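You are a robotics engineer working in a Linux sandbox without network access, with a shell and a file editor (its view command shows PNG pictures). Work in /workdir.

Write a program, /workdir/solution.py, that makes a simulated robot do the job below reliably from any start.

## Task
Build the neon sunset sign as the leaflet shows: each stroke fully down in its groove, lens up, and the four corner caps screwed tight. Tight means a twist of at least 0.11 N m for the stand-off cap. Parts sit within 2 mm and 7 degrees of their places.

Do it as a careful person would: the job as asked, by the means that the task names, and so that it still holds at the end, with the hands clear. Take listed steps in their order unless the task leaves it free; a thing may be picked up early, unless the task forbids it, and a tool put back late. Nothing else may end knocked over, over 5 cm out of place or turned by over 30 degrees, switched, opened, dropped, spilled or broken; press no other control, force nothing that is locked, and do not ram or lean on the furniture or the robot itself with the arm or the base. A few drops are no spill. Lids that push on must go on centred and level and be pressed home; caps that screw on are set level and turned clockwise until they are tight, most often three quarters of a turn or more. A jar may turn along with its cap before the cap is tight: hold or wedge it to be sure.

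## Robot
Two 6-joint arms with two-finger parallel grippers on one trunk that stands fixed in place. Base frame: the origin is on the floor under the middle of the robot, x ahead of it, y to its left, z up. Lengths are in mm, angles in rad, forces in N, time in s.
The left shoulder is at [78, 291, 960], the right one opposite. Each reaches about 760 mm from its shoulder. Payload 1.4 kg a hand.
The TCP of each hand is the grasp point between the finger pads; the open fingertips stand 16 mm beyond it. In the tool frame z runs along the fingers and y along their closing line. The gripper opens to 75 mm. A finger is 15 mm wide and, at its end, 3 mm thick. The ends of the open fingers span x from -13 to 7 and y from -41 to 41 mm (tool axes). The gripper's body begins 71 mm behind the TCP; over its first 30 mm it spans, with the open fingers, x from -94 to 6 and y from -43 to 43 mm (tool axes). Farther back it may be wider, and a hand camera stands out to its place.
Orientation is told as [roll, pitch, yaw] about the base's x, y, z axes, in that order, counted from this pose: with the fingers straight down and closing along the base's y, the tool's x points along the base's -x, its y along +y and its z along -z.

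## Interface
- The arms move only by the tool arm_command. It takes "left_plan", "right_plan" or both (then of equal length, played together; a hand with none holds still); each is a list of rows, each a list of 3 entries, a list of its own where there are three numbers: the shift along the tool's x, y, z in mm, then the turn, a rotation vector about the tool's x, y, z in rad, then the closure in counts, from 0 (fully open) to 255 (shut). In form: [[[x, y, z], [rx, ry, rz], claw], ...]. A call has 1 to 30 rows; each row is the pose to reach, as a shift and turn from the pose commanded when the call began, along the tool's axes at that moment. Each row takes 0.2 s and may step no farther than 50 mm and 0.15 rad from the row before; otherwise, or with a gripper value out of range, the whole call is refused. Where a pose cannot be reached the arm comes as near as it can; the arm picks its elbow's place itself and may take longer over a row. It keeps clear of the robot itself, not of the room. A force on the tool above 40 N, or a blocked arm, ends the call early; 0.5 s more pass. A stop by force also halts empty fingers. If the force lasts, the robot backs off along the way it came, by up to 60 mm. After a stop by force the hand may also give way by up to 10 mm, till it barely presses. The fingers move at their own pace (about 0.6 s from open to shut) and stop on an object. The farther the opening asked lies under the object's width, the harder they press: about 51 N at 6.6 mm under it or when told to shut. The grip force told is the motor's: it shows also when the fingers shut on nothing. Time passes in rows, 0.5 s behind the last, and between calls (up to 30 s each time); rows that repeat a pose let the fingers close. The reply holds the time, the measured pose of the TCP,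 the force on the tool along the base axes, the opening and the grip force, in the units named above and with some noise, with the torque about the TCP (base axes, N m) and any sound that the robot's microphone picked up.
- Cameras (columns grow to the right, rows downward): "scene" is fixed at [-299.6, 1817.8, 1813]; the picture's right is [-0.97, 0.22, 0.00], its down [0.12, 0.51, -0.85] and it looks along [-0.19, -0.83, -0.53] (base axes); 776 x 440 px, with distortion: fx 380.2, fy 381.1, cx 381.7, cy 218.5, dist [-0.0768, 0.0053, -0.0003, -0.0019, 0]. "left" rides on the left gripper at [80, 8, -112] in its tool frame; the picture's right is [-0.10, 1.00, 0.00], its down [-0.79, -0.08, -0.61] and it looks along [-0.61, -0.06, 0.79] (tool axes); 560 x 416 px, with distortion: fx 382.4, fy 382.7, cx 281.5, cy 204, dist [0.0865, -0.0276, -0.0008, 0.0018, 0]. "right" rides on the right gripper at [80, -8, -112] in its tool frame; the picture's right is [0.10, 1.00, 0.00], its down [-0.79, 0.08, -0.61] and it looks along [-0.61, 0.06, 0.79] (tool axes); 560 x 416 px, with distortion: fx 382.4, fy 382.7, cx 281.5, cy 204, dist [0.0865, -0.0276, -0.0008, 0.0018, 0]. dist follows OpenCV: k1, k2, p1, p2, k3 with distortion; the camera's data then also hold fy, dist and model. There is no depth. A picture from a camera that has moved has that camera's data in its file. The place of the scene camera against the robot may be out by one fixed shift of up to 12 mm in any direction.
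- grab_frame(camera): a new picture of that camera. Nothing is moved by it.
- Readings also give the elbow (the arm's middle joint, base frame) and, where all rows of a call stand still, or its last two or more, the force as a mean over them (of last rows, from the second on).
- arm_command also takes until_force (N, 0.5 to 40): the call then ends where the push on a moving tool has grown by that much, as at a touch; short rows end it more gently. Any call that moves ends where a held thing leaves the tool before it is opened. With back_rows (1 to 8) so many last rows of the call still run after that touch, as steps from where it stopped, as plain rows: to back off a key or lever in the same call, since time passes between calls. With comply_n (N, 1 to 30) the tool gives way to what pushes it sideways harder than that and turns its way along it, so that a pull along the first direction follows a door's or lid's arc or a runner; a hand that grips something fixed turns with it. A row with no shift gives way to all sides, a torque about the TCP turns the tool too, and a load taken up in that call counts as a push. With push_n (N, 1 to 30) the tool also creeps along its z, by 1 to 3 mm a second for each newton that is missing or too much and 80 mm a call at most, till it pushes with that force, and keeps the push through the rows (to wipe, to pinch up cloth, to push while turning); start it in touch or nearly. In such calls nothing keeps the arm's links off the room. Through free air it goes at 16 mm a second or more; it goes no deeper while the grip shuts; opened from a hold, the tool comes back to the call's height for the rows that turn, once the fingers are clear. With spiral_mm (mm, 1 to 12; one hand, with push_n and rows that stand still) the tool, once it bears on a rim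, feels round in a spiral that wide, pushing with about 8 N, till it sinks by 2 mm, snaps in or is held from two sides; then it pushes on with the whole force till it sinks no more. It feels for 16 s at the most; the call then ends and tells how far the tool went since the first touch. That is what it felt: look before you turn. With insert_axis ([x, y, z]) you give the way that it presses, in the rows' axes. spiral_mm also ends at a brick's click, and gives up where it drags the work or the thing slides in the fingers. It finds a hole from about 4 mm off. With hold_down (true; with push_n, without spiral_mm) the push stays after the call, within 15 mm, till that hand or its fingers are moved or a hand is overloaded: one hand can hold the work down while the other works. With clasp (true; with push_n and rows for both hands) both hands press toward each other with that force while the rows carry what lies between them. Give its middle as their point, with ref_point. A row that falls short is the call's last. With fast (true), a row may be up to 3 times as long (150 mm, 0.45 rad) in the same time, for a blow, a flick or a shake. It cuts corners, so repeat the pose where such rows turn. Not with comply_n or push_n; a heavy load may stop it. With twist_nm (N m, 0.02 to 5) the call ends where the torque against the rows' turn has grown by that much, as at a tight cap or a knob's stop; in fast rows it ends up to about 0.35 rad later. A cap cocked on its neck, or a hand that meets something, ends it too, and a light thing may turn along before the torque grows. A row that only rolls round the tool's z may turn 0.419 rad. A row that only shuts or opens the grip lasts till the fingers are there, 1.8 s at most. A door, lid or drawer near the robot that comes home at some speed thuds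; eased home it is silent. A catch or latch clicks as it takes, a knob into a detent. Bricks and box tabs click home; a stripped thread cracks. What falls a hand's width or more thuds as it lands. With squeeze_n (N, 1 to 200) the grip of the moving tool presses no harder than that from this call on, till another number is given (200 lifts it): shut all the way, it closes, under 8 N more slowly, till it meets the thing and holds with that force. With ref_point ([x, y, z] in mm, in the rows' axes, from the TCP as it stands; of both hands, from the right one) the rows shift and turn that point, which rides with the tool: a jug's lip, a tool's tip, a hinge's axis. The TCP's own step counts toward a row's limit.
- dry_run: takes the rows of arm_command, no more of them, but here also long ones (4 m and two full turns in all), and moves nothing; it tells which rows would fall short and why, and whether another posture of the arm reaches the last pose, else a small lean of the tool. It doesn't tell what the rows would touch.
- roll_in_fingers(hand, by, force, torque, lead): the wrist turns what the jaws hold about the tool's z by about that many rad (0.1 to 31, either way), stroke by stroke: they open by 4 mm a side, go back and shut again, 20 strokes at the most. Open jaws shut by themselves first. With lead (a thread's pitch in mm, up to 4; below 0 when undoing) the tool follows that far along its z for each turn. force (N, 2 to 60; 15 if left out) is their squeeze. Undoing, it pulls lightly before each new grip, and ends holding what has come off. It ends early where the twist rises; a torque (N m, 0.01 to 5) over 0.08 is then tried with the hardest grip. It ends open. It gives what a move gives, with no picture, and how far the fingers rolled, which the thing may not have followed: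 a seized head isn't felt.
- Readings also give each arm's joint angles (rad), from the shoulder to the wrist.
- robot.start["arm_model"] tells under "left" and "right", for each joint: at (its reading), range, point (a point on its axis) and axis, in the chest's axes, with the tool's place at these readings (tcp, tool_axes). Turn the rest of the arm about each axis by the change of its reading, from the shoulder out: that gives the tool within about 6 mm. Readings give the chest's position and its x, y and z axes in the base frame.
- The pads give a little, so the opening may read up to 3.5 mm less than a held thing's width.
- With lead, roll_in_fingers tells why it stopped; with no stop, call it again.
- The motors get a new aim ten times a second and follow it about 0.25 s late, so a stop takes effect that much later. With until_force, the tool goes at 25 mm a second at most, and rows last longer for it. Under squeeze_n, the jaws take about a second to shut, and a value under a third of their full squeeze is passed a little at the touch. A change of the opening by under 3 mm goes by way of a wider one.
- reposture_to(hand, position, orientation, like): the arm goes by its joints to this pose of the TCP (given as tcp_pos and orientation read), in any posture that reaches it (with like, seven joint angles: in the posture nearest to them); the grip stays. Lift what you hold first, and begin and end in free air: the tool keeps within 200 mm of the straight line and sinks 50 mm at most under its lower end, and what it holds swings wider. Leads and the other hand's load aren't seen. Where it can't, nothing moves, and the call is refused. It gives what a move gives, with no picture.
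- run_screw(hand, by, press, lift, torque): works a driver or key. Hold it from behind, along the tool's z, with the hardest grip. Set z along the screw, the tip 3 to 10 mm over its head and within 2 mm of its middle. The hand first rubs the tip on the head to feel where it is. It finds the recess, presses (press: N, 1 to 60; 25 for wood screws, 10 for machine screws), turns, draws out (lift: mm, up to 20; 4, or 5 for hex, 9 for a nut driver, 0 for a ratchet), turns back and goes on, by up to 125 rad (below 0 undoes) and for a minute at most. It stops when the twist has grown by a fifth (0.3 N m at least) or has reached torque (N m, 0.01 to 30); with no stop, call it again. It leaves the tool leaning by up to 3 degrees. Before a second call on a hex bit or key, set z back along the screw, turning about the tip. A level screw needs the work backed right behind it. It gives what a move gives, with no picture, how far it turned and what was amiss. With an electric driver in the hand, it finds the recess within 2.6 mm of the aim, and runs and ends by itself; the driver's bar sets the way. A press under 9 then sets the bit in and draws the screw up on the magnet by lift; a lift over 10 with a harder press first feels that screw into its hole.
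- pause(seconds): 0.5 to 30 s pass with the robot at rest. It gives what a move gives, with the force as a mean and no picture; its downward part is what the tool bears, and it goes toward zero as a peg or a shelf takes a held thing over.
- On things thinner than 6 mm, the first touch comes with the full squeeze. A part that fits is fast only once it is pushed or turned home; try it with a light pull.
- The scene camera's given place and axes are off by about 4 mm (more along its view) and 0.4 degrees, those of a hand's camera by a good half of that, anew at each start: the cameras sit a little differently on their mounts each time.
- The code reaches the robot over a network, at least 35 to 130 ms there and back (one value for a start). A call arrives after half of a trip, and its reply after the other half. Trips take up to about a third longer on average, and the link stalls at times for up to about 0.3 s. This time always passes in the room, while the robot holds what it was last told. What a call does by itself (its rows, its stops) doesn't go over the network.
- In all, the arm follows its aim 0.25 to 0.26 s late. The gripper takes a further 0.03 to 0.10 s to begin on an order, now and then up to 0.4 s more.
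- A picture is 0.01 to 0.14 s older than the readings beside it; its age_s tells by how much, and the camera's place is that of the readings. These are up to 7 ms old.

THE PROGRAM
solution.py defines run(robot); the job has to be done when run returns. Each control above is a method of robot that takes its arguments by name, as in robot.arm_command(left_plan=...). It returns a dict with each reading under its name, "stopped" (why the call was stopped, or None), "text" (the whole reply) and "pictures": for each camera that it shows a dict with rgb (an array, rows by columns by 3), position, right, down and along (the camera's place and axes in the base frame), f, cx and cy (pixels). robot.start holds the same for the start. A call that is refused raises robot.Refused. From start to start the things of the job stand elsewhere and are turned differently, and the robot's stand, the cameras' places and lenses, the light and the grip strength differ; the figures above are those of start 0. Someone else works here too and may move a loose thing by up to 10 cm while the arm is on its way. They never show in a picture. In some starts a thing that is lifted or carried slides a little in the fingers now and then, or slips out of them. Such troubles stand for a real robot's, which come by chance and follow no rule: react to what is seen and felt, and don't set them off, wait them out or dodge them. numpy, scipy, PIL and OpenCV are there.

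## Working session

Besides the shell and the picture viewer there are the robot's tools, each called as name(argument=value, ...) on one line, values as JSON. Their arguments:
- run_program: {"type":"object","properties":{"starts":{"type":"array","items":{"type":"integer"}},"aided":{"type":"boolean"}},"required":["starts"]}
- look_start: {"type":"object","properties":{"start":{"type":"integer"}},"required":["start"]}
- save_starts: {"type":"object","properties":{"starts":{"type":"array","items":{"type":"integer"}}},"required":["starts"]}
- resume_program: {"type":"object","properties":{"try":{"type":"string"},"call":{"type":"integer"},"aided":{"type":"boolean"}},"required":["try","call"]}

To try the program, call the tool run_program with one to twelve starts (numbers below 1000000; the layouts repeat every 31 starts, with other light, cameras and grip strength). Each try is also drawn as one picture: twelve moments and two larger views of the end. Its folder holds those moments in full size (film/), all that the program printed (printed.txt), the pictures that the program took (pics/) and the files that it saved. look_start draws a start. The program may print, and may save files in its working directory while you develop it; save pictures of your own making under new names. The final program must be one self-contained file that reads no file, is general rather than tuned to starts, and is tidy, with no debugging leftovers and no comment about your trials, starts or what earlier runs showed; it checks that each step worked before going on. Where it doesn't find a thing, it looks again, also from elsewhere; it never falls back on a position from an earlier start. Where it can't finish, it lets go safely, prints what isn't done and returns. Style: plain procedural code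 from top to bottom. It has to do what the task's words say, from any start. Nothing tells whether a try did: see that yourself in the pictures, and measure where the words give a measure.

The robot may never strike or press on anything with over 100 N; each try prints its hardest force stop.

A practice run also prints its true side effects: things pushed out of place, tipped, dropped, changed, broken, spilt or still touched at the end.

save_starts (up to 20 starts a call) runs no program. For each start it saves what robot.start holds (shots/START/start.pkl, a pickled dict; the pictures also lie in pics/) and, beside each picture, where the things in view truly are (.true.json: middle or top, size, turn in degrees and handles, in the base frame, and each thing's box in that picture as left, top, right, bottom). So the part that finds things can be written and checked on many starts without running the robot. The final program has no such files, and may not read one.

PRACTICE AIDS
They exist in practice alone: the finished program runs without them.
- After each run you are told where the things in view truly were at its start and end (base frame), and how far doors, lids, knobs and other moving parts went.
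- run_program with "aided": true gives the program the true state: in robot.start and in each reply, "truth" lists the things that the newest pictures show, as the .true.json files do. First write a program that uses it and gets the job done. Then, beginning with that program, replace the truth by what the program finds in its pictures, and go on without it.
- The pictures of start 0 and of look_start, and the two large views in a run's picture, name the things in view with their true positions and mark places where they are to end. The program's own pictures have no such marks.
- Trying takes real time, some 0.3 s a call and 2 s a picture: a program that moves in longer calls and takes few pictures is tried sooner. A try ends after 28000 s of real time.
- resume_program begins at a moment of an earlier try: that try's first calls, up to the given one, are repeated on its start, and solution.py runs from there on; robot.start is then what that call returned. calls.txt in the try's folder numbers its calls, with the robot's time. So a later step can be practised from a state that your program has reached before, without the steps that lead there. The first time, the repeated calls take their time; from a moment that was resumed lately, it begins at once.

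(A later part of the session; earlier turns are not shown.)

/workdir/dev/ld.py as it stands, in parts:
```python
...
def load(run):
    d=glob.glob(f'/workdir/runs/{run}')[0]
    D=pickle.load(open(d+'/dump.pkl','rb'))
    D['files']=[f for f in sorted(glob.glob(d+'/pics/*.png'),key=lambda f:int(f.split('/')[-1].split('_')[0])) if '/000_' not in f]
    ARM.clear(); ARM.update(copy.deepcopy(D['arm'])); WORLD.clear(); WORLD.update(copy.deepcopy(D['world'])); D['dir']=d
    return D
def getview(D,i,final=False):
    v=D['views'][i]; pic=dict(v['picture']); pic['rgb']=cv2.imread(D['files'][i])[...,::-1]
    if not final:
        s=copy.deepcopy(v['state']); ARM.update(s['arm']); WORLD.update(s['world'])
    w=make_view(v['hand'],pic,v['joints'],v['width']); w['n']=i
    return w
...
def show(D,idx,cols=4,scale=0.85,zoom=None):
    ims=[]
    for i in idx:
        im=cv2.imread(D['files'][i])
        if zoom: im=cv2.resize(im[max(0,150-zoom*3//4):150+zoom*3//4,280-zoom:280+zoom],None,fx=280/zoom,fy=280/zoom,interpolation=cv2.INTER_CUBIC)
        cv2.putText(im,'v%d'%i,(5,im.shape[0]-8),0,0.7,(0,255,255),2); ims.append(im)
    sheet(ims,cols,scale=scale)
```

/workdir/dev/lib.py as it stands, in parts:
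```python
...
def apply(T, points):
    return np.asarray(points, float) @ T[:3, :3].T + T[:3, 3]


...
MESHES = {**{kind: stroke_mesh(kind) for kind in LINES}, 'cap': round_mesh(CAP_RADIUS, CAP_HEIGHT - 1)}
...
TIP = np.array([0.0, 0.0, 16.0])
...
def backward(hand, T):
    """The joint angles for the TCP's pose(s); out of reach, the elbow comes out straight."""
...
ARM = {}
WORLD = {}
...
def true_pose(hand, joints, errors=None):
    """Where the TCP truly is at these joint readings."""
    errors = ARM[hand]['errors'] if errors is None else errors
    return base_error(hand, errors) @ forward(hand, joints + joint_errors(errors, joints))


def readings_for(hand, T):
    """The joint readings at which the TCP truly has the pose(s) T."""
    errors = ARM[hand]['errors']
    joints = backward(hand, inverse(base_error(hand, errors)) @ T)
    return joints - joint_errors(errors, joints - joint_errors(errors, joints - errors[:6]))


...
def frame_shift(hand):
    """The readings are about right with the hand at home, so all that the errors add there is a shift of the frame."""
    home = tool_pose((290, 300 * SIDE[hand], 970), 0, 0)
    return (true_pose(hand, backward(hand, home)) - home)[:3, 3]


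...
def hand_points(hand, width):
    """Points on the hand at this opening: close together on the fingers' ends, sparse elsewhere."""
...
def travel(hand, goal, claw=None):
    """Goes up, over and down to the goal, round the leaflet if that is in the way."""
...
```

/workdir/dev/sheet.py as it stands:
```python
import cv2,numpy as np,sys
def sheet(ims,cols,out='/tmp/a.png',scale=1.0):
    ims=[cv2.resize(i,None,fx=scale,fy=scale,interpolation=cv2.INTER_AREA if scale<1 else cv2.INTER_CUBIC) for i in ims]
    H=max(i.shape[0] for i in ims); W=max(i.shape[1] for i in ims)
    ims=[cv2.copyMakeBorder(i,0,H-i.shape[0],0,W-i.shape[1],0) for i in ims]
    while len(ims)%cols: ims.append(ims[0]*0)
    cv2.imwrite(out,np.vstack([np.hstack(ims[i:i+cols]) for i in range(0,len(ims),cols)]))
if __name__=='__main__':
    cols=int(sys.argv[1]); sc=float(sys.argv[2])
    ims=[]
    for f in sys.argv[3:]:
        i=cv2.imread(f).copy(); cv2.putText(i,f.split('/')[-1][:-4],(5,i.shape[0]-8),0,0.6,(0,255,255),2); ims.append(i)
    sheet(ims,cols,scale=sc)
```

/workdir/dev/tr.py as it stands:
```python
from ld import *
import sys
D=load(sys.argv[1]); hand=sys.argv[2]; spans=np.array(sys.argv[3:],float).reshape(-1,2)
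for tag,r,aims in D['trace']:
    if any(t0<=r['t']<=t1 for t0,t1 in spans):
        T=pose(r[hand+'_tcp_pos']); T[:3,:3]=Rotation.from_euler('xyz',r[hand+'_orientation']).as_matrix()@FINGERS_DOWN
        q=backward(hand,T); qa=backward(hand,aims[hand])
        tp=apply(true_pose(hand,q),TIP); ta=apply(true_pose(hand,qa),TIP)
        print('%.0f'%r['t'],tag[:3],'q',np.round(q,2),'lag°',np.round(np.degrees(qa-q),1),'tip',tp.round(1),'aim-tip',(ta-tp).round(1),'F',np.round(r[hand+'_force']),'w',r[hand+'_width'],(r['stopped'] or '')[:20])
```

run_program(starts=[37,43,57,41,51,52,53,55,56,58,60,61], aided=true)

```text
start 37: the program ran to its end; ended at 2007 s after 1057 calls; force stops 0; side effects: none; picture: runs/030_start37/film.png
truly, at the start (base frame, mm): grooved backboard middle [524.0, -106.0, 760.0], turned -88.0 degrees; neon sun middle [374.0, 198.0, 748.0], turned -103.0 degrees; neon ray middle [525.0, 314.0, 748.0], turned 89.0 degrees; neon ray middle [305.0, 34.0, 748.0], turned -105.0 degrees; neon ray middle [628.0, -341.0, 748.0], turned -178.0 degrees; neon ray middle [300.0, -396.0, 748.0], turned -90.0 degrees; neon ray middle [742.0, -322.0, 748.0], turned 14.0 degrees; neon hull middle [741.0, -452.0, 748.0], turned 152.0 degrees; neon mainsail middle [627.0, 240.0, 748.0], turned 62.0 degrees; neon jib middle [383.0, -337.0, 748.0], turned 140.0 degrees; long neon wave middle [344.0, -30.0, 748.0], turned 94.0 degrees; long neon wave middle [560.0, -495.0, 748.0], turned -134.0 degrees; long neon wave middle [352.0, 313.0, 748.0], turned 12.0 degrees; short neon wave middle [357.0, -461.0, 748.0], turned 79.0 degrees; short neon wave middle [526.0, 234.0, 748.0], turned -140.0 degrees; neon gull middle [452.0, -344.0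, 748.0], turned 90.0 degrees
truly, at the end (base frame, mm): grooved backboard middle [399.0, -91.0, 760.0], turned -80.0 degrees; neon sun middle [387.0, -27.0, 774.0], turned -80.0 degrees; neon ray middle [378.0, 42.0, 774.0], turned 82.0 degrees; neon ray middle [418.0, 22.0, 774.0], turned -134.0 degrees; neon ray middle [432.0, -62.0, 774.0], turned 154.0 degrees; neon ray middle [439.0, -17.0, 774.0], turned 10.0 degrees; neon ray middle [401.0, -94.0, 774.0], turned 118.0 degrees; neon hull middle [390.0, -187.0, 774.0], turned -80.0 degrees; neon mainsail middle [462.0, -203.0, 774.0], turned -80.0 degrees; neon jib middle [446.0, -143.0, 774.0], turned -80.0 degrees; long neon wave middle [318.0, -4.0, 774.0], turned 100.0 degrees; long neon wave middle [353.0, -201.0, 774.0], turned 100.0 degrees; long neon wave middle [336.0, -103.0, 774.0], turned -80.0 degrees; short neon wave middle [294.0, -59.0, 774.0], turned -80.0 degrees; neon gull middle [465.0, 34.0, 774.0], turned -72.0 degrees; stand-off cap middle [474.0, 77.0, 778.0], turned 159.0 degrees
The sign is built.

start 43: the program ran to its end; ended at 3291 s after 1961 calls; force stops 0; side effects: none; picture: runs/030_start43/film.png
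truly, at the start (base frame, mm): grooved backboard middle [590.0, -66.0, 760.0], turned -92.0 degrees; neon sun middle [471.0, 408.0, 748.0], turned -9.0 degrees; neon ray middle [395.0, 261.0, 748.0], turned 15.0 degrees; neon ray middle [485.0, -440.0, 748.0], turned 142.0 degrees; neon hull middle [545.0, -308.0, 748.0], turned 126.0 degrees; neon mainsail middle [773.0, 195.0, 748.0], turned 35.0 degrees; neon jib middle [419.0, -289.0, 748.0], turned 81.0 degrees; long neon wave middle [392.0, 130.0, 748.0], turned 111.0 degrees; long neon wave middle [514.0, -396.0, 748.0], turned 0.0 degrees; long neon wave middle [486.0, 271.0, 748.0], turned -6.0 degrees; short neon wave middle [416.0, -473.0, 748.0], turned -177.0 degrees; short neon wave middle [661.0, 337.0, 748.0], turned 144.0 degrees; neon gull middle [443.0, -377.0, 748.0], turned -100.0 degrees; neon gull middle [486.0, 196.0, 748.0], turned 41.0 degrees; stand-off cap middle [382.0, -385.0, 747.0], turned 117.0 degrees; stand-off cap middle [617.0, -378.0, 747.0], turned -3.0 degrees
truly, at the end (base frame, mm): grooved backboard middle [468.0, -19.0, 760.0], turned -91.0 degrees; neon sun middle [469.0, 47.0, 774.0], turned -91.0 degrees; neon ray middle [508.0, 89.0, 774.0], turned 35.0 degrees; neon ray middle [473.0, 116.0, 774.0], turned 71.0 degrees; neon ray middle [521.0, 47.0, 774.0], turned 179.0 degrees; neon hull middle [442.0, -111.0, 774.0], turned -91.0 degrees; neon mainsail middle [509.0, -140.0, 774.0], turned -91.0 degrees; neon jib middle [504.0, -78.0, 774.0], turned -91.0 degrees; long neon wave middle [402.0, -118.0, 774.0], turned 89.0 degrees; long neon wave middle [404.0, -17.0, 774.0], turned 89.0 degrees; long neon wave middle [406.0, 82.0, 774.0], turned -91.0 degrees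; short neon wave middle [371.0, 34.0, 774.0], turned -90.0 degrees; short neon wave middle [369.0, -67.0, 774.0], turned 89.0 degrees; neon gull middle [558.0, 91.0, 774.0], turned -83.0 degrees; stand-off cap middle [568.0, -174.0, 778.0], turned -175.0 degrees; stand-off cap middle [574.0, 132.0, 778.0], turned 116.0 degrees
The sign is built.

start 57: the program ran to its end; ended at 9269 s after 4680 calls; force stops 0; side effects: sunset sun on the floor; sunset ray on the floor; sunset ray on the floor; sunset ray on the floor; sunset ray on the floor; sunset ray on the floor; picture: runs/030_start57/film.png
truly, at the start (base frame, mm): grooved backboard middle [529.0, 55.0, 760.0], turned -89.0 degrees; neon sun middle [773.0, 262.0, 748.0], turned -26.0 degrees; neon ray middle [591.0, 272.0, 748.0], turned 6.0 degrees; neon ray middle [323.0, -293.0, 748.0], turned 40.0 degrees; neon ray middle [685.0, 130.0, 748.0], turned 127.0 degrees; neon hull middle [666.0, -193.0, 748.0], turned -97.0 degrees; neon mainsail middle [680.0, 455.0, 748.0], turned 11.0 degrees; neon jib middle [591.0, -262.0, 748.0], turned 70.0 degrees; long neon wave middle [408.0, 425.0, 748.0], turned -100.0 degrees; long neon wave middle [351.0, -216.0, 748.0], turned 93.0 degrees; long neon wave middle [584.0, 479.0, 748.0], turned 81.0 degrees; short neon wave middle [563.0, -202.0, 748.0], turned 167.0 degrees; short neon wave middle [318.0, 355.0, 748.0], turned 105.0 degrees; neon gull middle [437.0, -215.0, 748.0], turned -7.0 degrees; neon gull middle [361.0, -59.0, 748.0], turned -81.0 degrees; stand-off cap middle [480.0, 370.0, 747.0], turned -76.0 degrees
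truly, at the end (base frame, mm): grooved backboard middle [449.0, -231.0, 26.0], turned -103.0 degrees; long neon wave middle [438.0, -331.0, 748.0], turned -117.0 degrees; short neon wave middle [337.0, 173.0, 748.0], turned -137.0 degrees; short neon wave middle [339.0, -312.0, 748.0], turned 63.0 degrees; neon gull middle [509.0, -305.0, 748.0], turned 82.0 degrees; neon gull middle [485.0, 176.0, 748.0], turned 2.0 degrees; stand-off cap middle [369.0, -384.0, 747.0], turned 98.0 degrees; stand-off cap middle [400.0, 388.0, 747.0], turned -168.0 degrees
Not done: long wave (step 12), short wave (step 13), short wave (step 14), gull (step 15), gull (step 16), cap 1, cap 2, cap 3, cap 4

start 41: the program ran to its end; ended at 1839 s after 1024 calls; force stops 0; side effects: none; picture: runs/030_start41/film.png
truly, at the start (base frame, mm): grooved backboard middle [492.0, -21.0, 760.0], turned -85.0 degrees; neon sun middle [436.0, 254.0, 748.0], turned -87.0 degrees; neon ray middle [419.0, 329.0, 748.0], turned 18.0 degrees; neon ray middle [526.0, 327.0, 748.0], turned -45.0 degrees; neon ray middle [422.0, -381.0, 748.0], turned -155.0 degrees; neon ray middle [372.0, -233.0, 748.0], turned 83.0 degrees; neon hull middle [595.0, -387.0, 748.0], turned 128.0 degrees; neon mainsail middle [590.0, 235.0, 748.0], turned 5.0 degrees; neon jib middle [543.0, -266.0, 748.0], turned 76.0 degrees; long neon wave middle [303.0, 428.0, 748.0], turned -5.0 degrees; long neon wave middle [393.0, -432.0, 748.0], turned 21.0 degrees; long neon wave middle [666.0, 369.0, 748.0], turned 3.0 degrees; short neon wave middle [327.0, -286.0, 748.0], turned -116.0 degrees; short neon wave middle [364.0, 203.0, 748.0], turned -159.0 degrees; neon gull middle [428.0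, -251.0, 748.0], turned -105.0 degrees; neon gull middle [458.0, 404.0, 748.0], turned -153.0 degrees
truly, at the end (base frame, mm): grooved backboard middle [411.0, -6.0, 760.0], turned -88.0 degrees; neon sun middle [409.0, 60.0, 774.0], turned -88.0 degrees; neon ray middle [409.0, 129.0, 774.0], turned -107.0 degrees; neon ray middle [446.0, 104.0, 774.0], turned 38.0 degrees; neon ray middle [461.0, 62.0, 774.0], turned -179.0 degrees; neon ray middle [449.0, 19.0, 774.0], turned 146.0 degrees; neon hull middle [389.0, -99.0, 774.0], turned -88.0 degrees; neon mainsail middle [458.0, -125.0, 774.0], turned -88.0 degrees; long neon wave middle [348.0, -7.0, 774.0], turned -88.0 degrees; long neon wave middle [344.0, 93.0, 774.0], turned 92.0 degrees; long neon wave middle [351.0, -107.0, 774.0], turned -88.0 degrees; short neon wave middle [315.0, -59.0, 774.0], turned -88.0 degrees; short neon wave middle [312.0, 41.0, 774.0], turned 92.0 degrees; neon gull middle [496.0, -11.0, 774.0], turned -98.0 degrees; neon gull middle [495.0, 109.0, 774.0], turned -79.0 degrees; stand-off cap middle [510.0, 150.0, 778.0], turned -137.0 degrees
The sign is built.

start 51: the program ran to its end; ended at 2299 s after 1270 calls; force stops 0; side effects: none; picture: runs/030_start51/film.png
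truly, at the start (base frame, mm): grooved backboard middle [530.0, -60.0, 760.0], turned -90.0 degrees; neon sun middle [487.0, 177.0, 748.0], turned -161.0 degrees; neon ray middle [431.0, 255.0, 748.0], turned 47.0 degrees; neon ray middle [573.0, -377.0, 748.0], turned -7.0 degrees; neon ray middle [357.0, -184.0, 748.0], turned 145.0 degrees; neon ray middle [366.0, -380.0, 748.0], turned 104.0 degrees; neon hull middle [505.0, -274.0, 748.0], turned -170.0 degrees; neon mainsail middle [724.0, 188.0, 748.0], turned -78.0 degrees; neon jib middle [644.0, -461.0, 748.0], turned 53.0 degrees; long neon wave middle [346.0, 316.0, 748.0], turned 102.0 degrees; long neon wave middle [710.0, -72.0, 748.0], turned 75.0 degrees; short neon wave middle [432.0, -366.0, 748.0], turned 135.0 degrees; short neon wave middle [394.0, 178.0, 748.0], turned 131.0 degrees; neon gull middle [363.0, -44.0, 748.0], turned 92.0 degrees; neon gull middle [637.0, 359.0, 748.0], turned 92.0 degrees; stand-off cap middle [409.0, -299.0, 747.0], turned 122.0 degrees
truly, at the end (base frame, mm): grooved backboard middle [408.0, -13.0, 760.0], turned -91.0 degrees; neon sun middle [409.0, 53.0, 774.0], turned -91.0 degrees; neon ray middle [413.0, 121.0, 774.0], turned -109.0 degrees; neon ray middle [461.0, 53.0, 774.0], turned -1.0 degrees; neon ray middle [448.0, 95.0, 774.0], turned 35.0 degrees; neon ray middle [447.0, 10.0, 774.0], turned -37.0 degrees; neon hull middle [382.0, -105.0, 774.0], turned -91.0 degrees; neon mainsail middle [449.0, -134.0, 774.0], turned -91.0 degrees; long neon wave middle [344.0, -11.0, 774.0], turned 89.0 degrees; long neon wave middle [342.0, -112.0, 774.0], turned 89.0 degrees; long neon wave middle [346.0, 88.0, 774.0], turned 89.0 degrees; short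 neon wave middle [311.0, 40.0, 774.0], turned -91.0 degrees; short neon wave middle [309.0, -61.0, 774.0], turned 89.0 degrees; neon gull middle [498.0, 97.0, 774.0], turned -83.0 degrees; stand-off cap middle [302.0, -164.0, 778.0], turned 160.0 degrees; stand-off cap middle [514.0, 138.0, 778.0], turned -27.0 degrees
The sign is built.

start 52: the program ran to its end; ended at 2102 s after 1155 calls; force stops 0; side effects: none; picture: runs/030_start52/film.png
truly, at the start (base frame, mm): grooved backboard middle [498.0, 59.0, 760.0], turned -91.0 degrees; neon sun middle [315.0, 413.0, 748.0], turned 61.0 degrees; neon ray middle [322.0, 144.0, 748.0], turned 0.0 degrees; neon ray middle [304.0, -360.0, 748.0], turned -137.0 degrees; neon ray middle [421.0, -164.0, 748.0], turned 171.0 degrees; neon hull middle [650.0, -340.0, 748.0], turned 79.0 degrees; neon mainsail middle [562.0, 320.0, 748.0], turned 6.0 degrees; neon jib middle [709.0, -249.0, 748.0], turned -90.0 degrees; long neon wave middle [378.0, 311.0, 748.0], turned -64.0 degrees; long neon wave middle [599.0, -154.0, 748.0], turned 169.0 degrees; long neon wave middle [737.0, 413.0, 748.0], turned -3.0 degrees; short neon wave middle [557.0, -320.0, 748.0], turned 72.0 degrees; short neon wave middle [575.0, 430.0, 748.0], turned -170.0 degrees; neon gull middle [652.0, 7.0, 748.0], turned 93.0 degrees; neon gull middle [325.0, 510.0, 748.0], turned -48.0 degrees; stand-off cap middle [448.0, 375.0, 747.0], turned -126.0 degrees
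truly, at the end (base frame, mm): grooved backboard middle [408.0, 92.0, 760.0], turned -99.0 degrees; neon sun middle [418.0, 157.0, 774.0], turned -99.0 degrees; neon ray middle [450.0, 109.0, 774.0], turned -46.0 degrees; neon ray middle [469.0, 149.0, 774.0], turned -9.0 degrees; neon ray middle [411.0, 88.0, 774.0], turned -81.0 degrees; neon ray middle [462.0, 193.0, 774.0], turned -153.0 degrees; neon hull middle [370.0, 4.0, 774.0], turned -98.0 degrees; neon mainsail middle [433.0, -34.0, 774.0], turned -98.0 degrees; neon jib middle [436.0, 28.0, 774.0], turned -99.0 degrees; long neon wave middle [360.0, 200.0, 774.0], turned -99.0 degrees; long neon wave middle [330.0, 2.0, 774.0], turned 81.0 degrees; neon gull middle [491.0, 71.0, 774.0], turned -108.0 degrees; neon gull middle [511.0, 189.0, 774.0], turned -90.0 degrees; stand-off cap middle [533.0, 227.0, 778.0], turned -171.0 degrees; stand-off cap middle [329.0, 258.0, 778.0], turned -132.0 degrees; stand-off cap middle [487.0, -75.0, 778.0], turned 48.0 degrees
The sign is built.

start 53: the program ran to its end; ended at 1907 s after 1074 calls; force stops 0; side effects: none; picture: runs/030_start53/film.png
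truly, at the start (base frame, mm): grooved backboard middle [464.0, 0.0, 760.0], turned -84.0 degrees; neon sun middle [517.0, 374.0, 748.0], turned -97.0 degrees; neon ray middle [342.0, 220.0, 748.0], turned -178.0 degrees; neon ray middle [641.0, 232.0, 748.0], turned 0.0 degrees; neon ray middle [239.0, -78.0, 748.0], turned -53.0 degrees; neon ray middle [299.0, -228.0, 748.0], turned 46.0 degrees; neon ray middle [281.0, -309.0, 748.0], turned -96.0 degrees; neon hull middle [687.0, -366.0, 748.0], turned -28.0 degrees; neon mainsail middle [487.0, 267.0, 748.0], turned 14.0 degrees; neon jib middle [268.0, -386.0, 748.0], turned -111.0 degrees; long neon wave middle [354.0, 302.0, 748.0], turned -6.0 degrees; long neon wave middle [575.0, -309.0, 748.0], turned 49.0 degrees; long neon wave middle [602.0, 429.0, 748.0], turned 35.0 degrees; short neon wave middle [377.0, -322.0, 748.0], turned -12.0 degrees; short neon wave middle [233.0, 386.0, 748.0], turned 136.0 degrees; neon gull middle [481.0, -343.0, 748.0], turned 58.0 degrees
truly, at the end (base frame, mm): grooved backboard middle [423.0, -1.0, 760.0], turned -97.0 degrees; neon sun middle [431.0, 64.0, 774.0], turned -97.0 degrees; neon ray middle [442.0, 132.0, 774.0], turned 65.0 degrees; neon ray middle [474.0, 102.0, 774.0], turned 29.0 degrees; neon ray middle [483.0, 58.0, 774.0], turned 173.0 degrees; neon ray middle [464.0, 18.0, 774.0], turned 138.0 degrees; neon hull middle [387.0, -90.0, 774.0], turned -97.0 degrees; neon mainsail middle [451.0, -126.0, 774.0], turned -97.0 degrees; long neon wave middle [372.0, 106.0, 774.0], turned -97.0 degrees; long neon wave middle [348.0, -93.0, 774.0], turned -97.0 degrees; short neon wave middle [320.0, -38.0, 774.0], turned 83.0 degrees; neon gull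 middle [507.0, -20.0, 774.0], turned -107.0 degrees; neon gull middle [524.0, 99.0, 774.0], turned -89.0 degrees; stand-off cap middle [544.0, 138.0, 778.0], turned -96.0 degrees; stand-off cap middle [302.0, -140.0, 778.0], turned -162.0 degrees; stand-off cap middle [506.0, -166.0, 778.0], turned -137.0 degrees
The sign is built.

start 55: the program ran to its end; ended at 1918 s after 1090 calls; force stops 0; side effects: none; picture: runs/030_start55/film.png
truly, at the start (base frame, mm): grooved backboard middle [480.0, -110.0, 760.0], turned -90.0 degrees; neon sun middle [622.0, 368.0, 748.0], turned 16.0 degrees; neon ray middle [389.0, 193.0, 748.0], turned -62.0 degrees; neon ray middle [420.0, -398.0, 748.0], turned -127.0 degrees; neon ray middle [678.0, -230.0, 748.0], turned -71.0 degrees; neon ray middle [520.0, -320.0, 748.0], turned 60.0 degrees; neon hull middle [734.0, -465.0, 748.0], turned 175.0 degrees; neon mainsail middle [628.0, 130.0, 748.0], turned 121.0 degrees; neon jib middle [422.0, -471.0, 748.0], turned -152.0 degrees; long neon wave middle [549.0, 254.0, 748.0], turned -85.0 degrees; long neon wave middle [668.0, -377.0, 748.0], turned -106.0 degrees; long neon wave middle [482.0, 169.0, 748.0], turned -20.0 degrees; short neon wave middle [324.0, -466.0, 748.0], turned 75.0 degrees; short neon wave middle [298.0, 219.0, 748.0], turned -118.0 degrees; neon gull middle [299.0, -69.0, 748.0], turned 41.0 degrees; neon gull middle [395.0, 126.0, 748.0], turned 94.0 degrees
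truly, at the end (base frame, mm): grooved backboard middle [417.0, -65.0, 760.0], turned -86.0 degrees; neon sun middle [412.0, 1.0, 774.0], turned -85.0 degrees; neon ray middle [411.0, 69.0, 774.0], turned 76.0 degrees; neon ray middle [448.0, 46.0, 774.0], turned 40.0 degrees; neon ray middle [454.0, -39.0, 774.0], turned 148.0 degrees; neon ray middle [419.0, -67.0, 774.0], turned -68.0 degrees; neon ray middle [465.0, 4.0, 774.0], turned 4.0 degrees; neon hull middle [398.0, -159.0, 774.0], turned -86.0 degrees; neon mainsail middle [468.0, -182.0, 774.0], turned -86.0 degrees; neon jib middle [458.0, -121.0, 774.0], turned -86.0 degrees; long neon wave middle [353.0, -70.0, 774.0], turned -86.0 degrees; long neon wave middle [360.0, -169.0, 774.0], turned -86.0 degrees; long neon wave middle [346.0, 30.0, 774.0], turned -86.0 degrees; short neon wave middle [316.0, -21.0, 774.0], turned -86.0 degrees; neon gull middle [497.0, 52.0, 774.0], turned -78.0 degrees; stand-off cap middle [510.0, 94.0, 778.0], turned -114.0 degrees
The sign is built.

start 56: the program ran to its end; ended at 1759 s after 958 calls; force stops 0; side effects: none; picture: runs/030_start56/film.png
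truly, at the start (base frame, mm): grooved backboard middle [430.0, 40.0, 760.0], turned -90.0 degrees; neon sun middle [558.0, 364.0, 748.0], turned -172.0 degrees; neon ray middle [433.0, 393.0, 748.0], turned -78.0 degrees; neon ray middle [593.0, 17.0, 748.0], turned 30.0 degrees; neon ray middle [527.0, -361.0, 748.0], turned -91.0 degrees; neon ray middle [469.0, -196.0, 748.0], turned 100.0 degrees; neon ray middle [622.0, -237.0, 748.0], turned 39.0 degrees; neon hull middle [477.0, -293.0, 748.0], turned 71.0 degrees; neon mainsail middle [734.0, 366.0, 748.0], turned -136.0 degrees; neon jib middle [390.0, -236.0, 748.0], turned -88.0 degrees; long neon wave middle [345.0, 437.0, 748.0], turned 110.0 degrees; long neon wave middle [271.0, -351.0, 748.0], turned 137.0 degrees; long neon wave middle [254.0, 473.0, 748.0], turned 49.0 degrees; short neon wave middle [273.0, -18.0, 748.0], turned 92.0 degrees; short neon wave middle [458.0, 301.0, 748.0], turned 123.0 degrees; neon gull middle [351.0, -329.0, 748.0], turned -112.0 degrees
truly, at the end (base frame, mm): grooved backboard middle [431.0, 43.0, 760.0], turned -91.0 degrees; neon sun middle [432.0, 109.0, 774.0], turned -90.0 degrees; neon ray middle [471.0, 151.0, 774.0], turned 35.0 degrees; neon ray middle [470.0, 66.0, 774.0], turned -37.0 degrees; neon ray middle [484.0, 108.0, 774.0], turned 179.0 degrees; neon ray middle [433.0, 41.0, 774.0], turned 107.0 degrees; neon hull middle [404.0, -49.0, 774.0], turned -91.0 degrees; neon mainsail middle [471.0, -78.0, 774.0], turned -91.0 degrees; neon jib middle [467.0, -16.0, 774.0], turned -91.0 degrees; long neon wave middle [369.0, 145.0, 774.0], turned 89.0 degrees; long neon wave middle [365.0, -55.0, 774.0], turned -91.0 degrees; long neon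 wave middle [367.0, 45.0, 774.0], turned -91.0 degrees; short neon wave middle [334.0, 96.0, 774.0], turned 89.0 degrees; neon gull middle [516.0, 34.0, 774.0], turned -101.0 degrees; neon gull middle [521.0, 153.0, 774.0], turned -83.0 degrees; stand-off cap middle [530.0, -112.0, 778.0], turned 27.0 degrees
The sign is built.

start 58: the program ran to its end; ended at 2085 s after 1137 calls; force stops 0; side effects: none; picture: runs/030_start58/film.png
truly, at the start (base frame, mm): grooved backboard middle [527.0, -1.0, 760.0], turned -89.0 degrees; neon sun middle [717.0, 360.0, 748.0], turned 10.0 degrees; neon ray middle [297.0, 439.0, 748.0], turned 20.0 degrees; neon ray middle [335.0, -9.0, 748.0], turned -153.0 degrees; neon ray middle [548.0, -284.0, 748.0], turned -76.0 degrees; neon hull middle [634.0, -282.0, 748.0], turned 95.0 degrees; neon mainsail middle [551.0, 284.0, 748.0], turned 9.0 degrees; neon jib middle [641.0, -400.0, 748.0], turned 88.0 degrees; long neon wave middle [375.0, 341.0, 748.0], turned -6.0 degrees; long neon wave middle [410.0, -221.0, 748.0], turned -165.0 degrees; long neon wave middle [316.0, 227.0, 748.0], turned -136.0 degrees; short neon wave middle [527.0, -354.0, 748.0], turned -128.0 degrees; short neon wave middle [653.0, 219.0, 748.0], turned 54.0 degrees; neon gull middle [397.0, -321.0, 748.0], turned 83.0 degrees; neon gull middle [400.0, 279.0, 748.0], turned 150.0 degrees; stand-off cap middle [476.0, 317.0, 747.0], turned -60.0 degrees
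truly, at the end (base frame, mm): grooved backboard middle [403.0, 24.0, 760.0], turned -97.0 degrees; neon ray middle [463.0, 83.0, 774.0], turned 173.0 degrees; neon ray middle [444.0, 42.0, 774.0], turned -43.0 degrees; neon mainsail middle [431.0, -101.0, 774.0], turned -97.0 degrees; neon jib middle [433.0, -39.0, 774.0], turned -97.0 degrees; neon gull middle [487.0, 6.0, 774.0], turned -107.0 degrees; neon gull middle [503.0, 124.0, 774.0], turned -89.0 degrees; stand-off cap middle [487.0, -140.0, 778.0], turned -59.0 degrees; folded teal t-shirt middle [472.0, 647.0, 771.0], turned -89.0 degrees; folded teal t-shirt middle [464.0, 639.0, 750.0], turned -91.0 degrees
The sign is built.

start 60: the program ran to its end; ended at 1973 s after 1070 calls; force stops 0; side effects: none; picture: runs/030_start60/film.png
truly, at the start (base frame, mm): grooved backboard middle [480.0, -110.0, 760.0], turned -90.0 degrees; neon sun middle [597.0, 289.0, 748.0], turned -87.0 degrees; neon ray middle [483.0, 241.0, 748.0], turned -101.0 degrees; neon ray middle [300.0, -90.0, 748.0], turned 31.0 degrees; neon ray middle [397.0, -356.0, 748.0], turned -66.0 degrees; neon ray middle [633.0, -99.0, 748.0], turned -16.0 degrees; neon hull middle [656.0, -465.0, 748.0], turned -171.0 degrees; neon mainsail middle [498.0, 341.0, 748.0], turned -26.0 degrees; neon jib middle [475.0, -388.0, 748.0], turned 33.0 degrees; long neon wave middle [283.0, 70.0, 748.0], turned 99.0 degrees; long neon wave middle [539.0, -374.0, 748.0], turned -97.0 degrees; long neon wave middle [461.0, 122.0, 748.0], turned -69.0 degrees; short neon wave middle [376.0, -467.0, 748.0], turned -171.0 degrees; short neon wave middle [347.0, 116.0, 748.0], turned 66.0 degrees; neon gull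 middle [499.0, -463.0, 748.0], turned 19.0 degrees; neon gull middle [324.0, 301.0, 748.0], turned -12.0 degrees
truly, at the end (base frame, mm): grooved backboard middle [410.0, -98.0, 760.0], turned -88.0 degrees; neon sun middle [407.0, -33.0, 774.0], turned -89.0 degrees; neon ray middle [444.0, 11.0, 774.0], turned 38.0 degrees; neon ray middle [459.0, -30.0, 774.0], turned 2.0 degrees; neon ray middle [447.0, -73.0, 774.0], turned -34.0 degrees; neon hull middle [389.0, -192.0, 774.0], turned -88.0 degrees; neon mainsail middle [458.0, -218.0, 774.0], turned -88.0 degrees; neon jib middle [450.0, -156.0, 774.0], turned -88.0 degrees; long neon wave middle [350.0, -201.0, 774.0], turned 92.0 degrees; neon gull middle [496.0, -103.0, 774.0], turned -98.0 degrees; neon gull middle [493.0, 16.0, 774.0], turned -80.0 degrees; stand-off cap middle [507.0, 58.0, 778.0], turned 178.0 degrees; stand-off cap middle [518.0, -247.0, 778.0], turned 39.0 degrees; stand-off cap middle [313.0, -255.0, 778.0], turned -43.0 degrees; folded teal t-shirt middle [472.0, 547.0, 771.0], turned -89.0 degrees; folded teal t-shirt middle [464.0, 539.0, 750.0], turned -91.0 degrees
The sign is built.

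start 61: the program ran to its end; ended at 1973 s after 1026 calls; force stops 0; side effects: none; picture: runs/030_start61/film.png
truly, at the start (base frame, mm): grooved backboard middle [461.0, 39.0, 760.0], turned -92.0 degrees; neon sun middle [748.0, 378.0, 748.0], turned -92.0 degrees; neon ray middle [623.0, 217.0, 748.0], turned 30.0 degrees; neon ray middle [292.0, 146.0, 748.0], turned 87.0 degrees; neon ray middle [483.0, -164.0, 748.0], turned 155.0 degrees; neon ray middle [337.0, -190.0, 748.0], turned 172.0 degrees; neon hull middle [633.0, -7.0, 748.0], turned -94.0 degrees; neon mainsail middle [565.0, 344.0, 748.0], turned 166.0 degrees; neon jib middle [698.0, -248.0, 748.0], turned -66.0 degrees; long neon wave middle [462.0, 407.0, 748.0], turned 10.0 degrees; long neon wave middle [451.0, -341.0, 748.0], turned 45.0 degrees; long neon wave middle [423.0, 504.0, 748.0], turned 141.0 degrees; short neon wave middle [341.0, 432.0, 748.0], turned -130.0 degrees; neon gull middle [582.0, -285.0, 748.0], turned 107.0 degrees; neon gull middle [499.0, 321.0, 748.0], turned 99.0 degrees; stand-off cap middle [320.0, 305.0, 747.0], turned 157.0 degrees
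truly, at the end (base frame, mm): grooved backboard middle [411.0, 74.0, 760.0], turned -92.0 degrees; neon sun middle [413.0, 139.0, 774.0], turned -92.0 degrees; neon ray middle [414.0, 71.0, 774.0], turned 106.0 degrees; neon ray middle [450.0, 96.0, 774.0], turned 142.0 degrees; neon ray middle [466.0, 137.0, 774.0], turned -2.0 degrees; neon hull middle [383.0, -18.0, 774.0], turned -92.0 degrees; neon mainsail middle [449.0, -48.0, 774.0], turned -92.0 degrees; neon jib middle [446.0, 14.0, 774.0], turned -92.0 degrees; long neon wave middle [351.0, 176.0, 774.0], turned -92.0 degrees; long neon wave middle [343.0, -24.0, 774.0], turned 88.0 degrees; neon gull middle [496.0, 63.0, 774.0], turned -102.0 degrees; neon gull middle [503.0, 182.0, 774.0], turned -84.0 degrees; stand-off cap middle [508.0, -83.0, 778.0], turned 10.0 degrees; folded teal t-shirt middle [472.0, 697.0, 771.0], turned -89.0 degrees; folded teal t-shirt middle [464.0, 689.0, 750.0], turned -91.0 degrees
The sign is built.
```

```bash
cd /workdir/dev; cat /tmp/oracle_all.txt | awk '{print $1,$14,$15}' | tr '\n' ';'; echo; grep -n "GROOVE\|ARRANGE\|PULL\|RAKE\|FAILED\|DROPPED\|STOPPED\|NOT SEATED\|STAND\|SEARCH" ../runs/030_start57/log.txt | cut -c1-130 | head -90
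```

```text
0 [] tilts;3 [] tilts;4 [] tilts;5 [] tilts;7 [] tilts;8 [] tilts;9 [] tilts;11 [] tilts;13 [] tilts;14 [] tilts;15 [] tilts;16 [] tilts;17 [] tilts;18 [] tilts;19 ['FAILED 5'];20 [] tilts;21 [] tilts;22 [] tilts;23 [] tilts;24 [] tilts;25 [] tilts;27 [] tilts;28 [] tilts;29 [] tilts;30 [] tilts;
24:[152 c87 v34] ARRANGE [547.66, 32.04] -91.26 [437.66, -72.96] -91.26
133:[359 c217 v66] PULL 1 right [-54.25, -51.79, 0.0] tilt 8
140:[383 c229 v68] PULL 2 left [-59.89, -45.15, 0.0] tilt 29
150:[415 c246 v70] GROOVE 0 sun
191:[488 c287 v81] RAKE sun [791.39, 229.47] [756.47, 217.65, 743.0] 0.0
206:[523 c311 v85] SEARCH sun [744.77, 236.18, 738.02]
226:[558 c332 v91] RAKE sun [787.65, 242.23] [748.06, 233.93, 743.0] 0.0
237:[589 c352 v95] SEARCH sun [721.2, 245.6, 738.45]
278:[661 c397 v106] GROOVE 1 ray
301:[696 c417 v111] GROOVE 2 ray
326:[740 c443 v116] GROOVE 3 ray
353:[793 c473 v121] GROOVE 4 ray
376:[829 c493 v126] GROOVE 5 ray
388:[847 c501 v129] RAKE ray [703.92, 102.45] [695.56, 84.17, 743.0] 0.0
406:[885 c528 v133] SEARCH ray [656.19, 115.47, 739.58]
430:[928 c555 v139] GROOVE 6 hull
454:[972 c578 v144] GROOVE 7 mainsail
465:[992 c590 v146] SEARCH mainsail [722.49, 431.21, 738.73]
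467:[996 c591 v146] STOPPED stopped in row 11 (left hand): the arm was blocked; the commanded pose is now the measured one
527:[1105 c664 v160] GROOVE 8 jib
550:[1147 c686 v165] GROOVE 9 long wave
573:[1186 c706 v170] GROOVE 10 long wave
577:[1195 c710 v171] SEARCH long wave [554.89, -391.32, 740.0]
605:[1245 c738 v178] GROOVE 11 long wave
886:[2204 c1194 v308] FAILED 11
887:[2204 c1194 v308] GROOVE 12 short wave
1159:[3093 c1625 v438] FAILED 12
1160:[3093 c1625 v438] GROOVE 13 short wave
1426:[3997 c2053 v568] FAILED 13
1427:[3997 c2053 v568] GROOVE 14 gull
1706:[4944 c2530 v698] FAILED 14
1707:[4944 c2530 v698] GROOVE 15 gull
1710:[4950 c2533 v699] SEARCH gull [338.33, -391.14, 740.0]
1983:[5838 c2969 v830] FAILED 15
1990:[6128 c3115 v883] ARRANGE [445.77, -75.73] -90.27 [445.77, -75.73] -90.27
```

View /workdir/runs/030_start57/film.png

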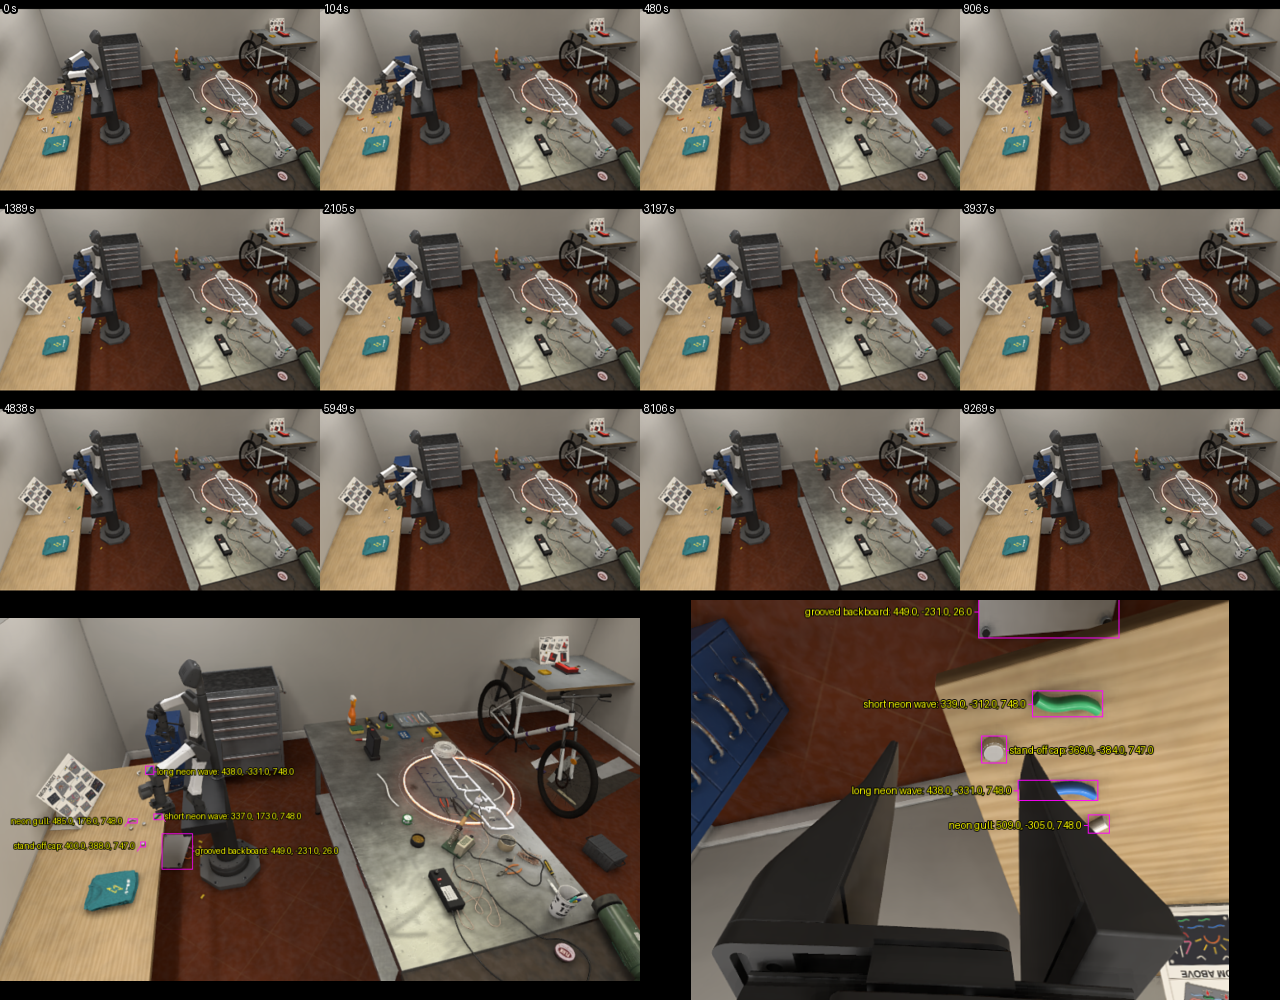

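```bash
cd /workdir/dev; cat > t.py <<'E'
from ld import *
D=load('030_start57'); last=None
for i,v in enumerate(D['views'][:200]):
    b=[(t['centre'],t.get('yaw'),t.get('tilt')) for t in v['truth'] or [] if 'board' in t['name']]
    if b and b!=last: print(i,v['hand'],b,v['state']['world'].get('time'),None if v['state']['world'].get('board') is None else v['state']['world']['board'][:2,3].round()); last=b
E
python3 t.py | tail -22; sed -n 550,640p ../runs/030_start57/log.txt | grep -v "settle\|calm\|shown\|  grip" | cut -c1-170
```

```text
0 left [([529.0, 55.0, 760.0], -89.0, 0)] 8.0 [-900.    0.]
68 right [([481.0, -4.0, 760.0], -92.0, 0)] 383.3 [494. -26.]
70 left [([431.0, -62.0, 760.0], -88.0, 0)] 415.3 [438. -76.]
116 left [([432.0, -62.0, 760.0], -88.0, 0)] 740.2 [442. -78.]
121 right [([432.0, -61.0, 760.0], -88.0, 0)] 792.8 [441. -76.]
160 right [([433.0, -61.0, 760.0], -88.0, 0)] 1105.0 [442. -76.]
165 left [([434.0, -62.0, 760.0], -88.0, 0)] 1147.0 [443. -78.]
182 left [([449.0, -231.0, 26.0], -103.0, 178)] 1289.2 [446. -76.]
[1147 c686 v165] GROOVE 9 long wave
[1147 c686 v165] PLAN long wave ('left', 1.5, [436.0, 409.0, 740.0], 'tilt', 8, 'skew', 0, '')
[1153 c688 v166]   refit long wave [4.52, 2.01, -0.42] 0.28 57 0.77 0.54
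[1155 c690 v167]   refit long wave [-0.2, 0.23, -0.43] -0.01 52 0.71 0.64
[1158 c692 v167] closed 7.1 49.9 level 739.14 miss [-0.7, 0.12, 0.55]
[1158 c693 v168] WAY 9 160 1 9 14 1.25
[1165 c696 v169]   board [0.38, 1.33, 0.01] [0.08, -0.18, -0.15] 329 0.89
[1165 c696 v169]   joints [0.67, 0.51, 1.89, 0.44, 1.44, -0.46]
[1167 c697 v169]   I near [-2.87, -1.11, 3.54] [-14.13, 8.79, -0.21]
[1169 c698 v169]   I tap [-2.4, -0.78, -3.65] [-13.86, 9.32, 0.13]
[1171 c699 v169]   I along [2.06, -1.89, -4.12] [-14.43, 8.88, 0.6]
[1175 c700 v169]   I level [3.87, -0.25, -4.16] [-0.14, 0.17, -0.03]
[1178 c701 v169]   I final [0.08, 0.18, -4.46] [0.09, 0.4, 0.09]
[1186 c706 v170]   board [0.4, 0.48, 0.12] [-0.19, -0.02, -0.03] 393 0.91
[1186 c706 v170]   offset 9 1.01 (45, 0.54) ('long neon wave', [366.0, 35.0, 774.0], 92.0, 0, [766.0, 781.0])
[1186 c706 v170] GROOVE 10 long wave
[1186 c706 v170] PLAN long wave ('right', 1.6, [555.0, -391.0, 740.0], 'tilt', 15, 'skew', 0, '')
[1195 c710 v171]   refit long wave [3.64, 3.02, -0.73] 0.18 23 0.28 1.16
[1195 c710 v171]   take_in long wave [('long wave', [554.0, -390.0, 740.0], 0.35)]
[1195 c710 v171] SEARCH long wave [554.89, -391.32, 740.0]
[1200 c713 v172]   take_in long wave [('long wave', [555.0, -390.0, 740.0], 0.67)]
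[1200 c713 v172] PLAN long wave ('right', 1.6, [555.0, -390.0, 740.0], 'tilt', 15, 'skew', 0, '')
[1204 c716 v173]   refit long wave [3.58, -0.65, -0.25] 0.07 37 0.49 0.96
[1209 c720 v174]   refit long wave [-1.29, -0.68, -0.65] -2.49 26 0.38 1.09
[1213 c723 v174] closed 6.9 49.9 level 739.1 miss [0.59, -0.62, 1.13]
[1213 c724 v175] WAY 10 -20 1 9 14 1.22
[1218 c726 v176] SLID
[1218 c726 v176]   board [0.88, 2.16, 0.45] [-0.08, -0.23, 0.21] 212 0.93
[1218 c726 v176]   joints [0.79, 0.59, 1.73, 0.74, 1.64, -1.22]
[1220 c727 v176]   I near [-4.71, -1.34, 2.41] [-14.1, 9.0, 0.13]
[1222 c728 v176]   I tap [-4.63, -0.18, -2.88] [-13.74, 9.5, 0.29]
[1224 c729 v176]   I along [2.73, -0.04, -2.32] [-14.04, 8.52, 0.2]
[1228 c730 v176]   I level [2.86, 2.29, -3.79] [-0.24, -0.07, 0.25]
[1231 c731 v176]   I final [0.73, 0.92, -4.42] [-0.03, 0.02, 0.24]
[1240 c736 v177]   board [-0.37, -0.29, 0.33] [0.07, 0.2, -0.16] 453 0.88
[1240 c736 v177]   offset 10 1.54 (60, 0.71) ('long neon wave', [370.0, -64.0, 774.0], -87.0, 0, [766.0, 781.0])
[1245 c738 v178]   board [1.5, 0.45, -0.14] [0.19, -0.21, -0.02] 226 0.81
[1245 c738 v178]   offset 10 1.21 (63, 0.74) ('long neon wave', [370.0, -64.0, 774.0], -87.0, 0, [766.0, 781.0])
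[1245 c738 v178] GROOVE 11 long wave
[1245 c738 v178] PLAN long wave ('left', 4.6, [615.0, 456.0, 740.0], 'tilt', 29, 'skew', 0, '')
[1258 c744 v179]   refit long wave [8.93, -0.04, -0.44] 0.08 55 0.63 0.74
[1266 c750 v180]   refit long wave [3.42, 0.44, -0.04] -1.61 35 0.76 0.61
[1282 c763 v180] closed 6.8 50.0 level 739.52 miss [1.11, 0.78, -1.68]
[1282 c764 v181] WAY 11 160 1 9 14 2.14
[1289 c766 v181] TEXT heard: thud, thud, thud, thud
[1295 c770 v183]   locate None [([449.0, -231.0], -103.0)]
[1300 c773 v184]   locate None [([449.0, -231.0], -103.0)]
[1309 c776 v185]   locate None [([449.0, -231.0], -103.0)]
[1320 c780 v186]   locate None [([449.0, -231.0], -103.0)]
[1331 c787 v188]   locate None [([449.0, -231.0], -103.0)]
[1336 c790 v189]   locate None [([449.0, -231.0], -103.0)]
[1345 c793 v190]   locate None [([449.0, -231.0], -103.0)]
[1356 c797 v191]   locate None [([449.0, -231.0], -103.0)]
```

```bash
cd /workdir/dev; python3 tr.py 030_start57 left 1250 1292 | cut -c1-170 | tail -8; cat > t.py <<'E'
from ld import *
D=load('030_start57'); v=getview(D,181)
for tag,r,aims in D['trace']:
    if r['t']<=1283: ARM['left']['aim']=aims['left']
    elif r['t']<1290: goal=true_pose('left',backward('left',aims['left']))
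paths=[]
lib.drive=lambda hand,path,claw=None,**k: paths.append(path)
travel('left',goal)
P=np.array(paths[0]); q=readings_for('left',P)
print(len(P))
fine,coarse=hand_points('left',8)
for T,j in zip(P,q): print(apply(T,TIP).round(),j.round(2),'low',apply(T,coarse)[:,2].min().round(), apply(T@ARM['left']['held']['grip'],MESHES['long wave'])[...,2].min().round())
print(WORLD['board'][:3,3], frame_shift('left'))
show(D,[180,181,182],cols=3,scale=0.7)
E
python3 t.py; grep -n "^76[4-8] " ../runs/030_start57/calls.txt
```

```text
1270 dri q [-0.2   1.28  0.67  0.96  1.98  0.91] lag° [ 0.1  0.7 -0.1 -0.1 -0.1 -0.3] tip [626.9 428.  750.5] aim-tip [-1.4 -1.9 -6.2] F [-1.  0.  1.] w 19.0 
1272 dri q [-0.19  1.31  0.64  0.99  1.98  0.9 ] lag° [-0.  -0.   0.5 -0.2 -0.5 -0.3] tip [624.1 426.3 743.6] aim-tip [-1.3 -1.4 -2.3] F [-3. -1.  0.] w 19.0 
1276 dri q [-0.2   1.31  0.64  1.    1.98  0.89] lag° [ 0.2 -0.3 -0.   0.2 -0.1  0.1] tip [621.6 427.5 743. ] aim-tip [ 1.2 -2.7  3.3] F [11.  1. -1.] w 19.0 
1279 dri q [-0.19  1.29  0.66  0.99  1.98  0.9 ] lag° [ 0.1  0.2 -1.   0.5 -0.   0.3] tip [623.1 426.1 748.7] aim-tip [ 2.2 -0.7  2.4] F [-4. -0. -1.] w 19.0 
1281 dri q [-0.19  1.29  0.66  0.99  1.98  0.9 ] lag° [ 0.1  0.4 -0.9  0.3 -0.   0.3] tip [623.1 426.1 748.8] aim-tip [ 2.2 -0.7  0.9] F [-4. -0. -0.] w 19.0 
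1282 dri q [-0.19  1.28  0.67  0.97  1.98  0.9 ] lag° [ 0.1  0.8 -1.8  0.9 -0.   0.3] tip [623.1 426.  749.1] aim-tip [ 2.2 -0.6  0.7] F [-3. -1.  0.] w 6.8 
1287 dri q [ 0.68  0.83  1.36  0.53  1.31 -0.67] lag° [ 0.8 -0.6 -0.  -0.7 -4.3  0. ] tip [457.9 -76.  807.1] aim-tip [-12.1 -18.1   8.3] F [-5.  5.  0.] w 7.0 
1289 dri q [ 0.82  0.79  1.52  0.34  1.13 -0.9 ] lag° [-0.   0.4  0.2 -0.5 -0.3 -0.2] tip [ 376.4 -144.9  796.3] aim-tip [-0.8 -0.5 -2.9] F [-0.  1.  2.] w 6.7 
31
[624. 425. 816.] [-0.19  1.27  0.43  1.23  1.98  0.9 ] low 849.0 806.0
[625. 419. 816.] [-0.18  1.26  0.45  1.22  1.97  0.89] low 849.0 806.0
[627. 407. 816.] [-0.17  1.25  0.47  1.2   1.95  0.85] low 849.0 806.0
[630. 390. 816.] [-0.14  1.24  0.49  1.19  1.93  0.81] low 849.0 805.0
[632. 366. 816.] [-0.1   1.22  0.52  1.16  1.9   0.74] low 849.0 804.0
[633. 336. 815.] [-0.06  1.2   0.56  1.13  1.86  0.67] low 850.0 803.0
[633. 307. 815.] [-0.02  1.18  0.61  1.1   1.83  0.59] low 850.0 802.0
[632. 278. 815.] [0.03 1.16 0.65 1.06 1.79 0.51] low 850.0 801.0
[629. 249. 815.] [0.07 1.13 0.7  1.03 1.75 0.43] low 850.0 800.0
[624. 221. 815.] [0.12 1.11 0.74 0.99 1.72 0.35] low 850.0 800.0
[618. 193. 815.] [0.16 1.09 0.79 0.96 1.68 0.27] low 850.0 800.0
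[611. 165. 815.] [0.2  1.06 0.84 0.92 1.64 0.19] low 849.0 800.0
[602. 139. 815.] [0.25 1.04 0.88 0.89 1.6  0.12] low 849.0 800.0
[592. 112. 815.] [0.29 1.02 0.93 0.85 1.57 0.04] low 849.0 801.0
[581.  87. 815.] [ 0.34  1.    0.98  0.82  1.53 -0.04] low 849.0 802.0
[568.  61. 815.] [ 0.38  0.97  1.02  0.78  1.49 -0.12] low 849.0 803.0
[554.  37. 815.] [ 0.43  0.95  1.07  0.74  1.46 -0.2 ] low 848.0 804.0
[539.  13. 815.] [ 0.47  0.93  1.12  0.71  1.42 -0.28] low 847.0 805.0
[523. -10. 815.] [ 0.51  0.9   1.16  0.67  1.38 -0.36] low 847.0 805.0
[506. -33. 815.] [ 0.56  0.88  1.21  0.63  1.35 -0.43] low 846.0 805.0
[487. -54. 815.] [ 0.6   0.86  1.26  0.6   1.31 -0.51] low 845.0 805.0
[467. -75. 815.] [ 0.65  0.84  1.31  0.56  1.27 -0.59] low 844.0 805.0
[446. -94. 815.] [ 0.69  0.82  1.36  0.52  1.23 -0.67] low 843.0 804.0
[ 424. -112.  816.] [ 0.74  0.8   1.4   0.48  1.2  -0.75] low 842.0 804.0
[ 405. -126.  816.] [ 0.77  0.78  1.44  0.45  1.17 -0.81] low 841.0 804.0
[ 390. -136.  816.] [ 0.8   0.77  1.47  0.42  1.14 -0.86] low 840.0 804.0
[ 381. -142.  816.] [ 0.81  0.76  1.49  0.41  1.13 -0.89] low 840.0 804.0
[ 376. -145.  816.] [ 0.82  0.76  1.5   0.4   1.12 -0.91] low 839.0 804.0
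[ 376. -145.  807.] [ 0.82  0.77  1.51  0.37  1.12 -0.91] low 830.0 795.0
[ 376. -145.  798.] [ 0.82  0.79  1.52  0.35  1.12 -0.91] low 821.0 786.0
[ 376. -145.  793.] [ 0.82  0.8   1.52  0.33  1.12 -0.91] low 817.0 782.0
[445.77227658 -75.728345   770.90043294] [26.37517179 -8.66285544  0.31368499]
764:764 1281.6 s grab_frame
765:765 1287.1 s arm_command
766:766 1289.2 s arm_command
767:767 1289.3 s grab_frame
768:768 1293.5 s arm_command
```

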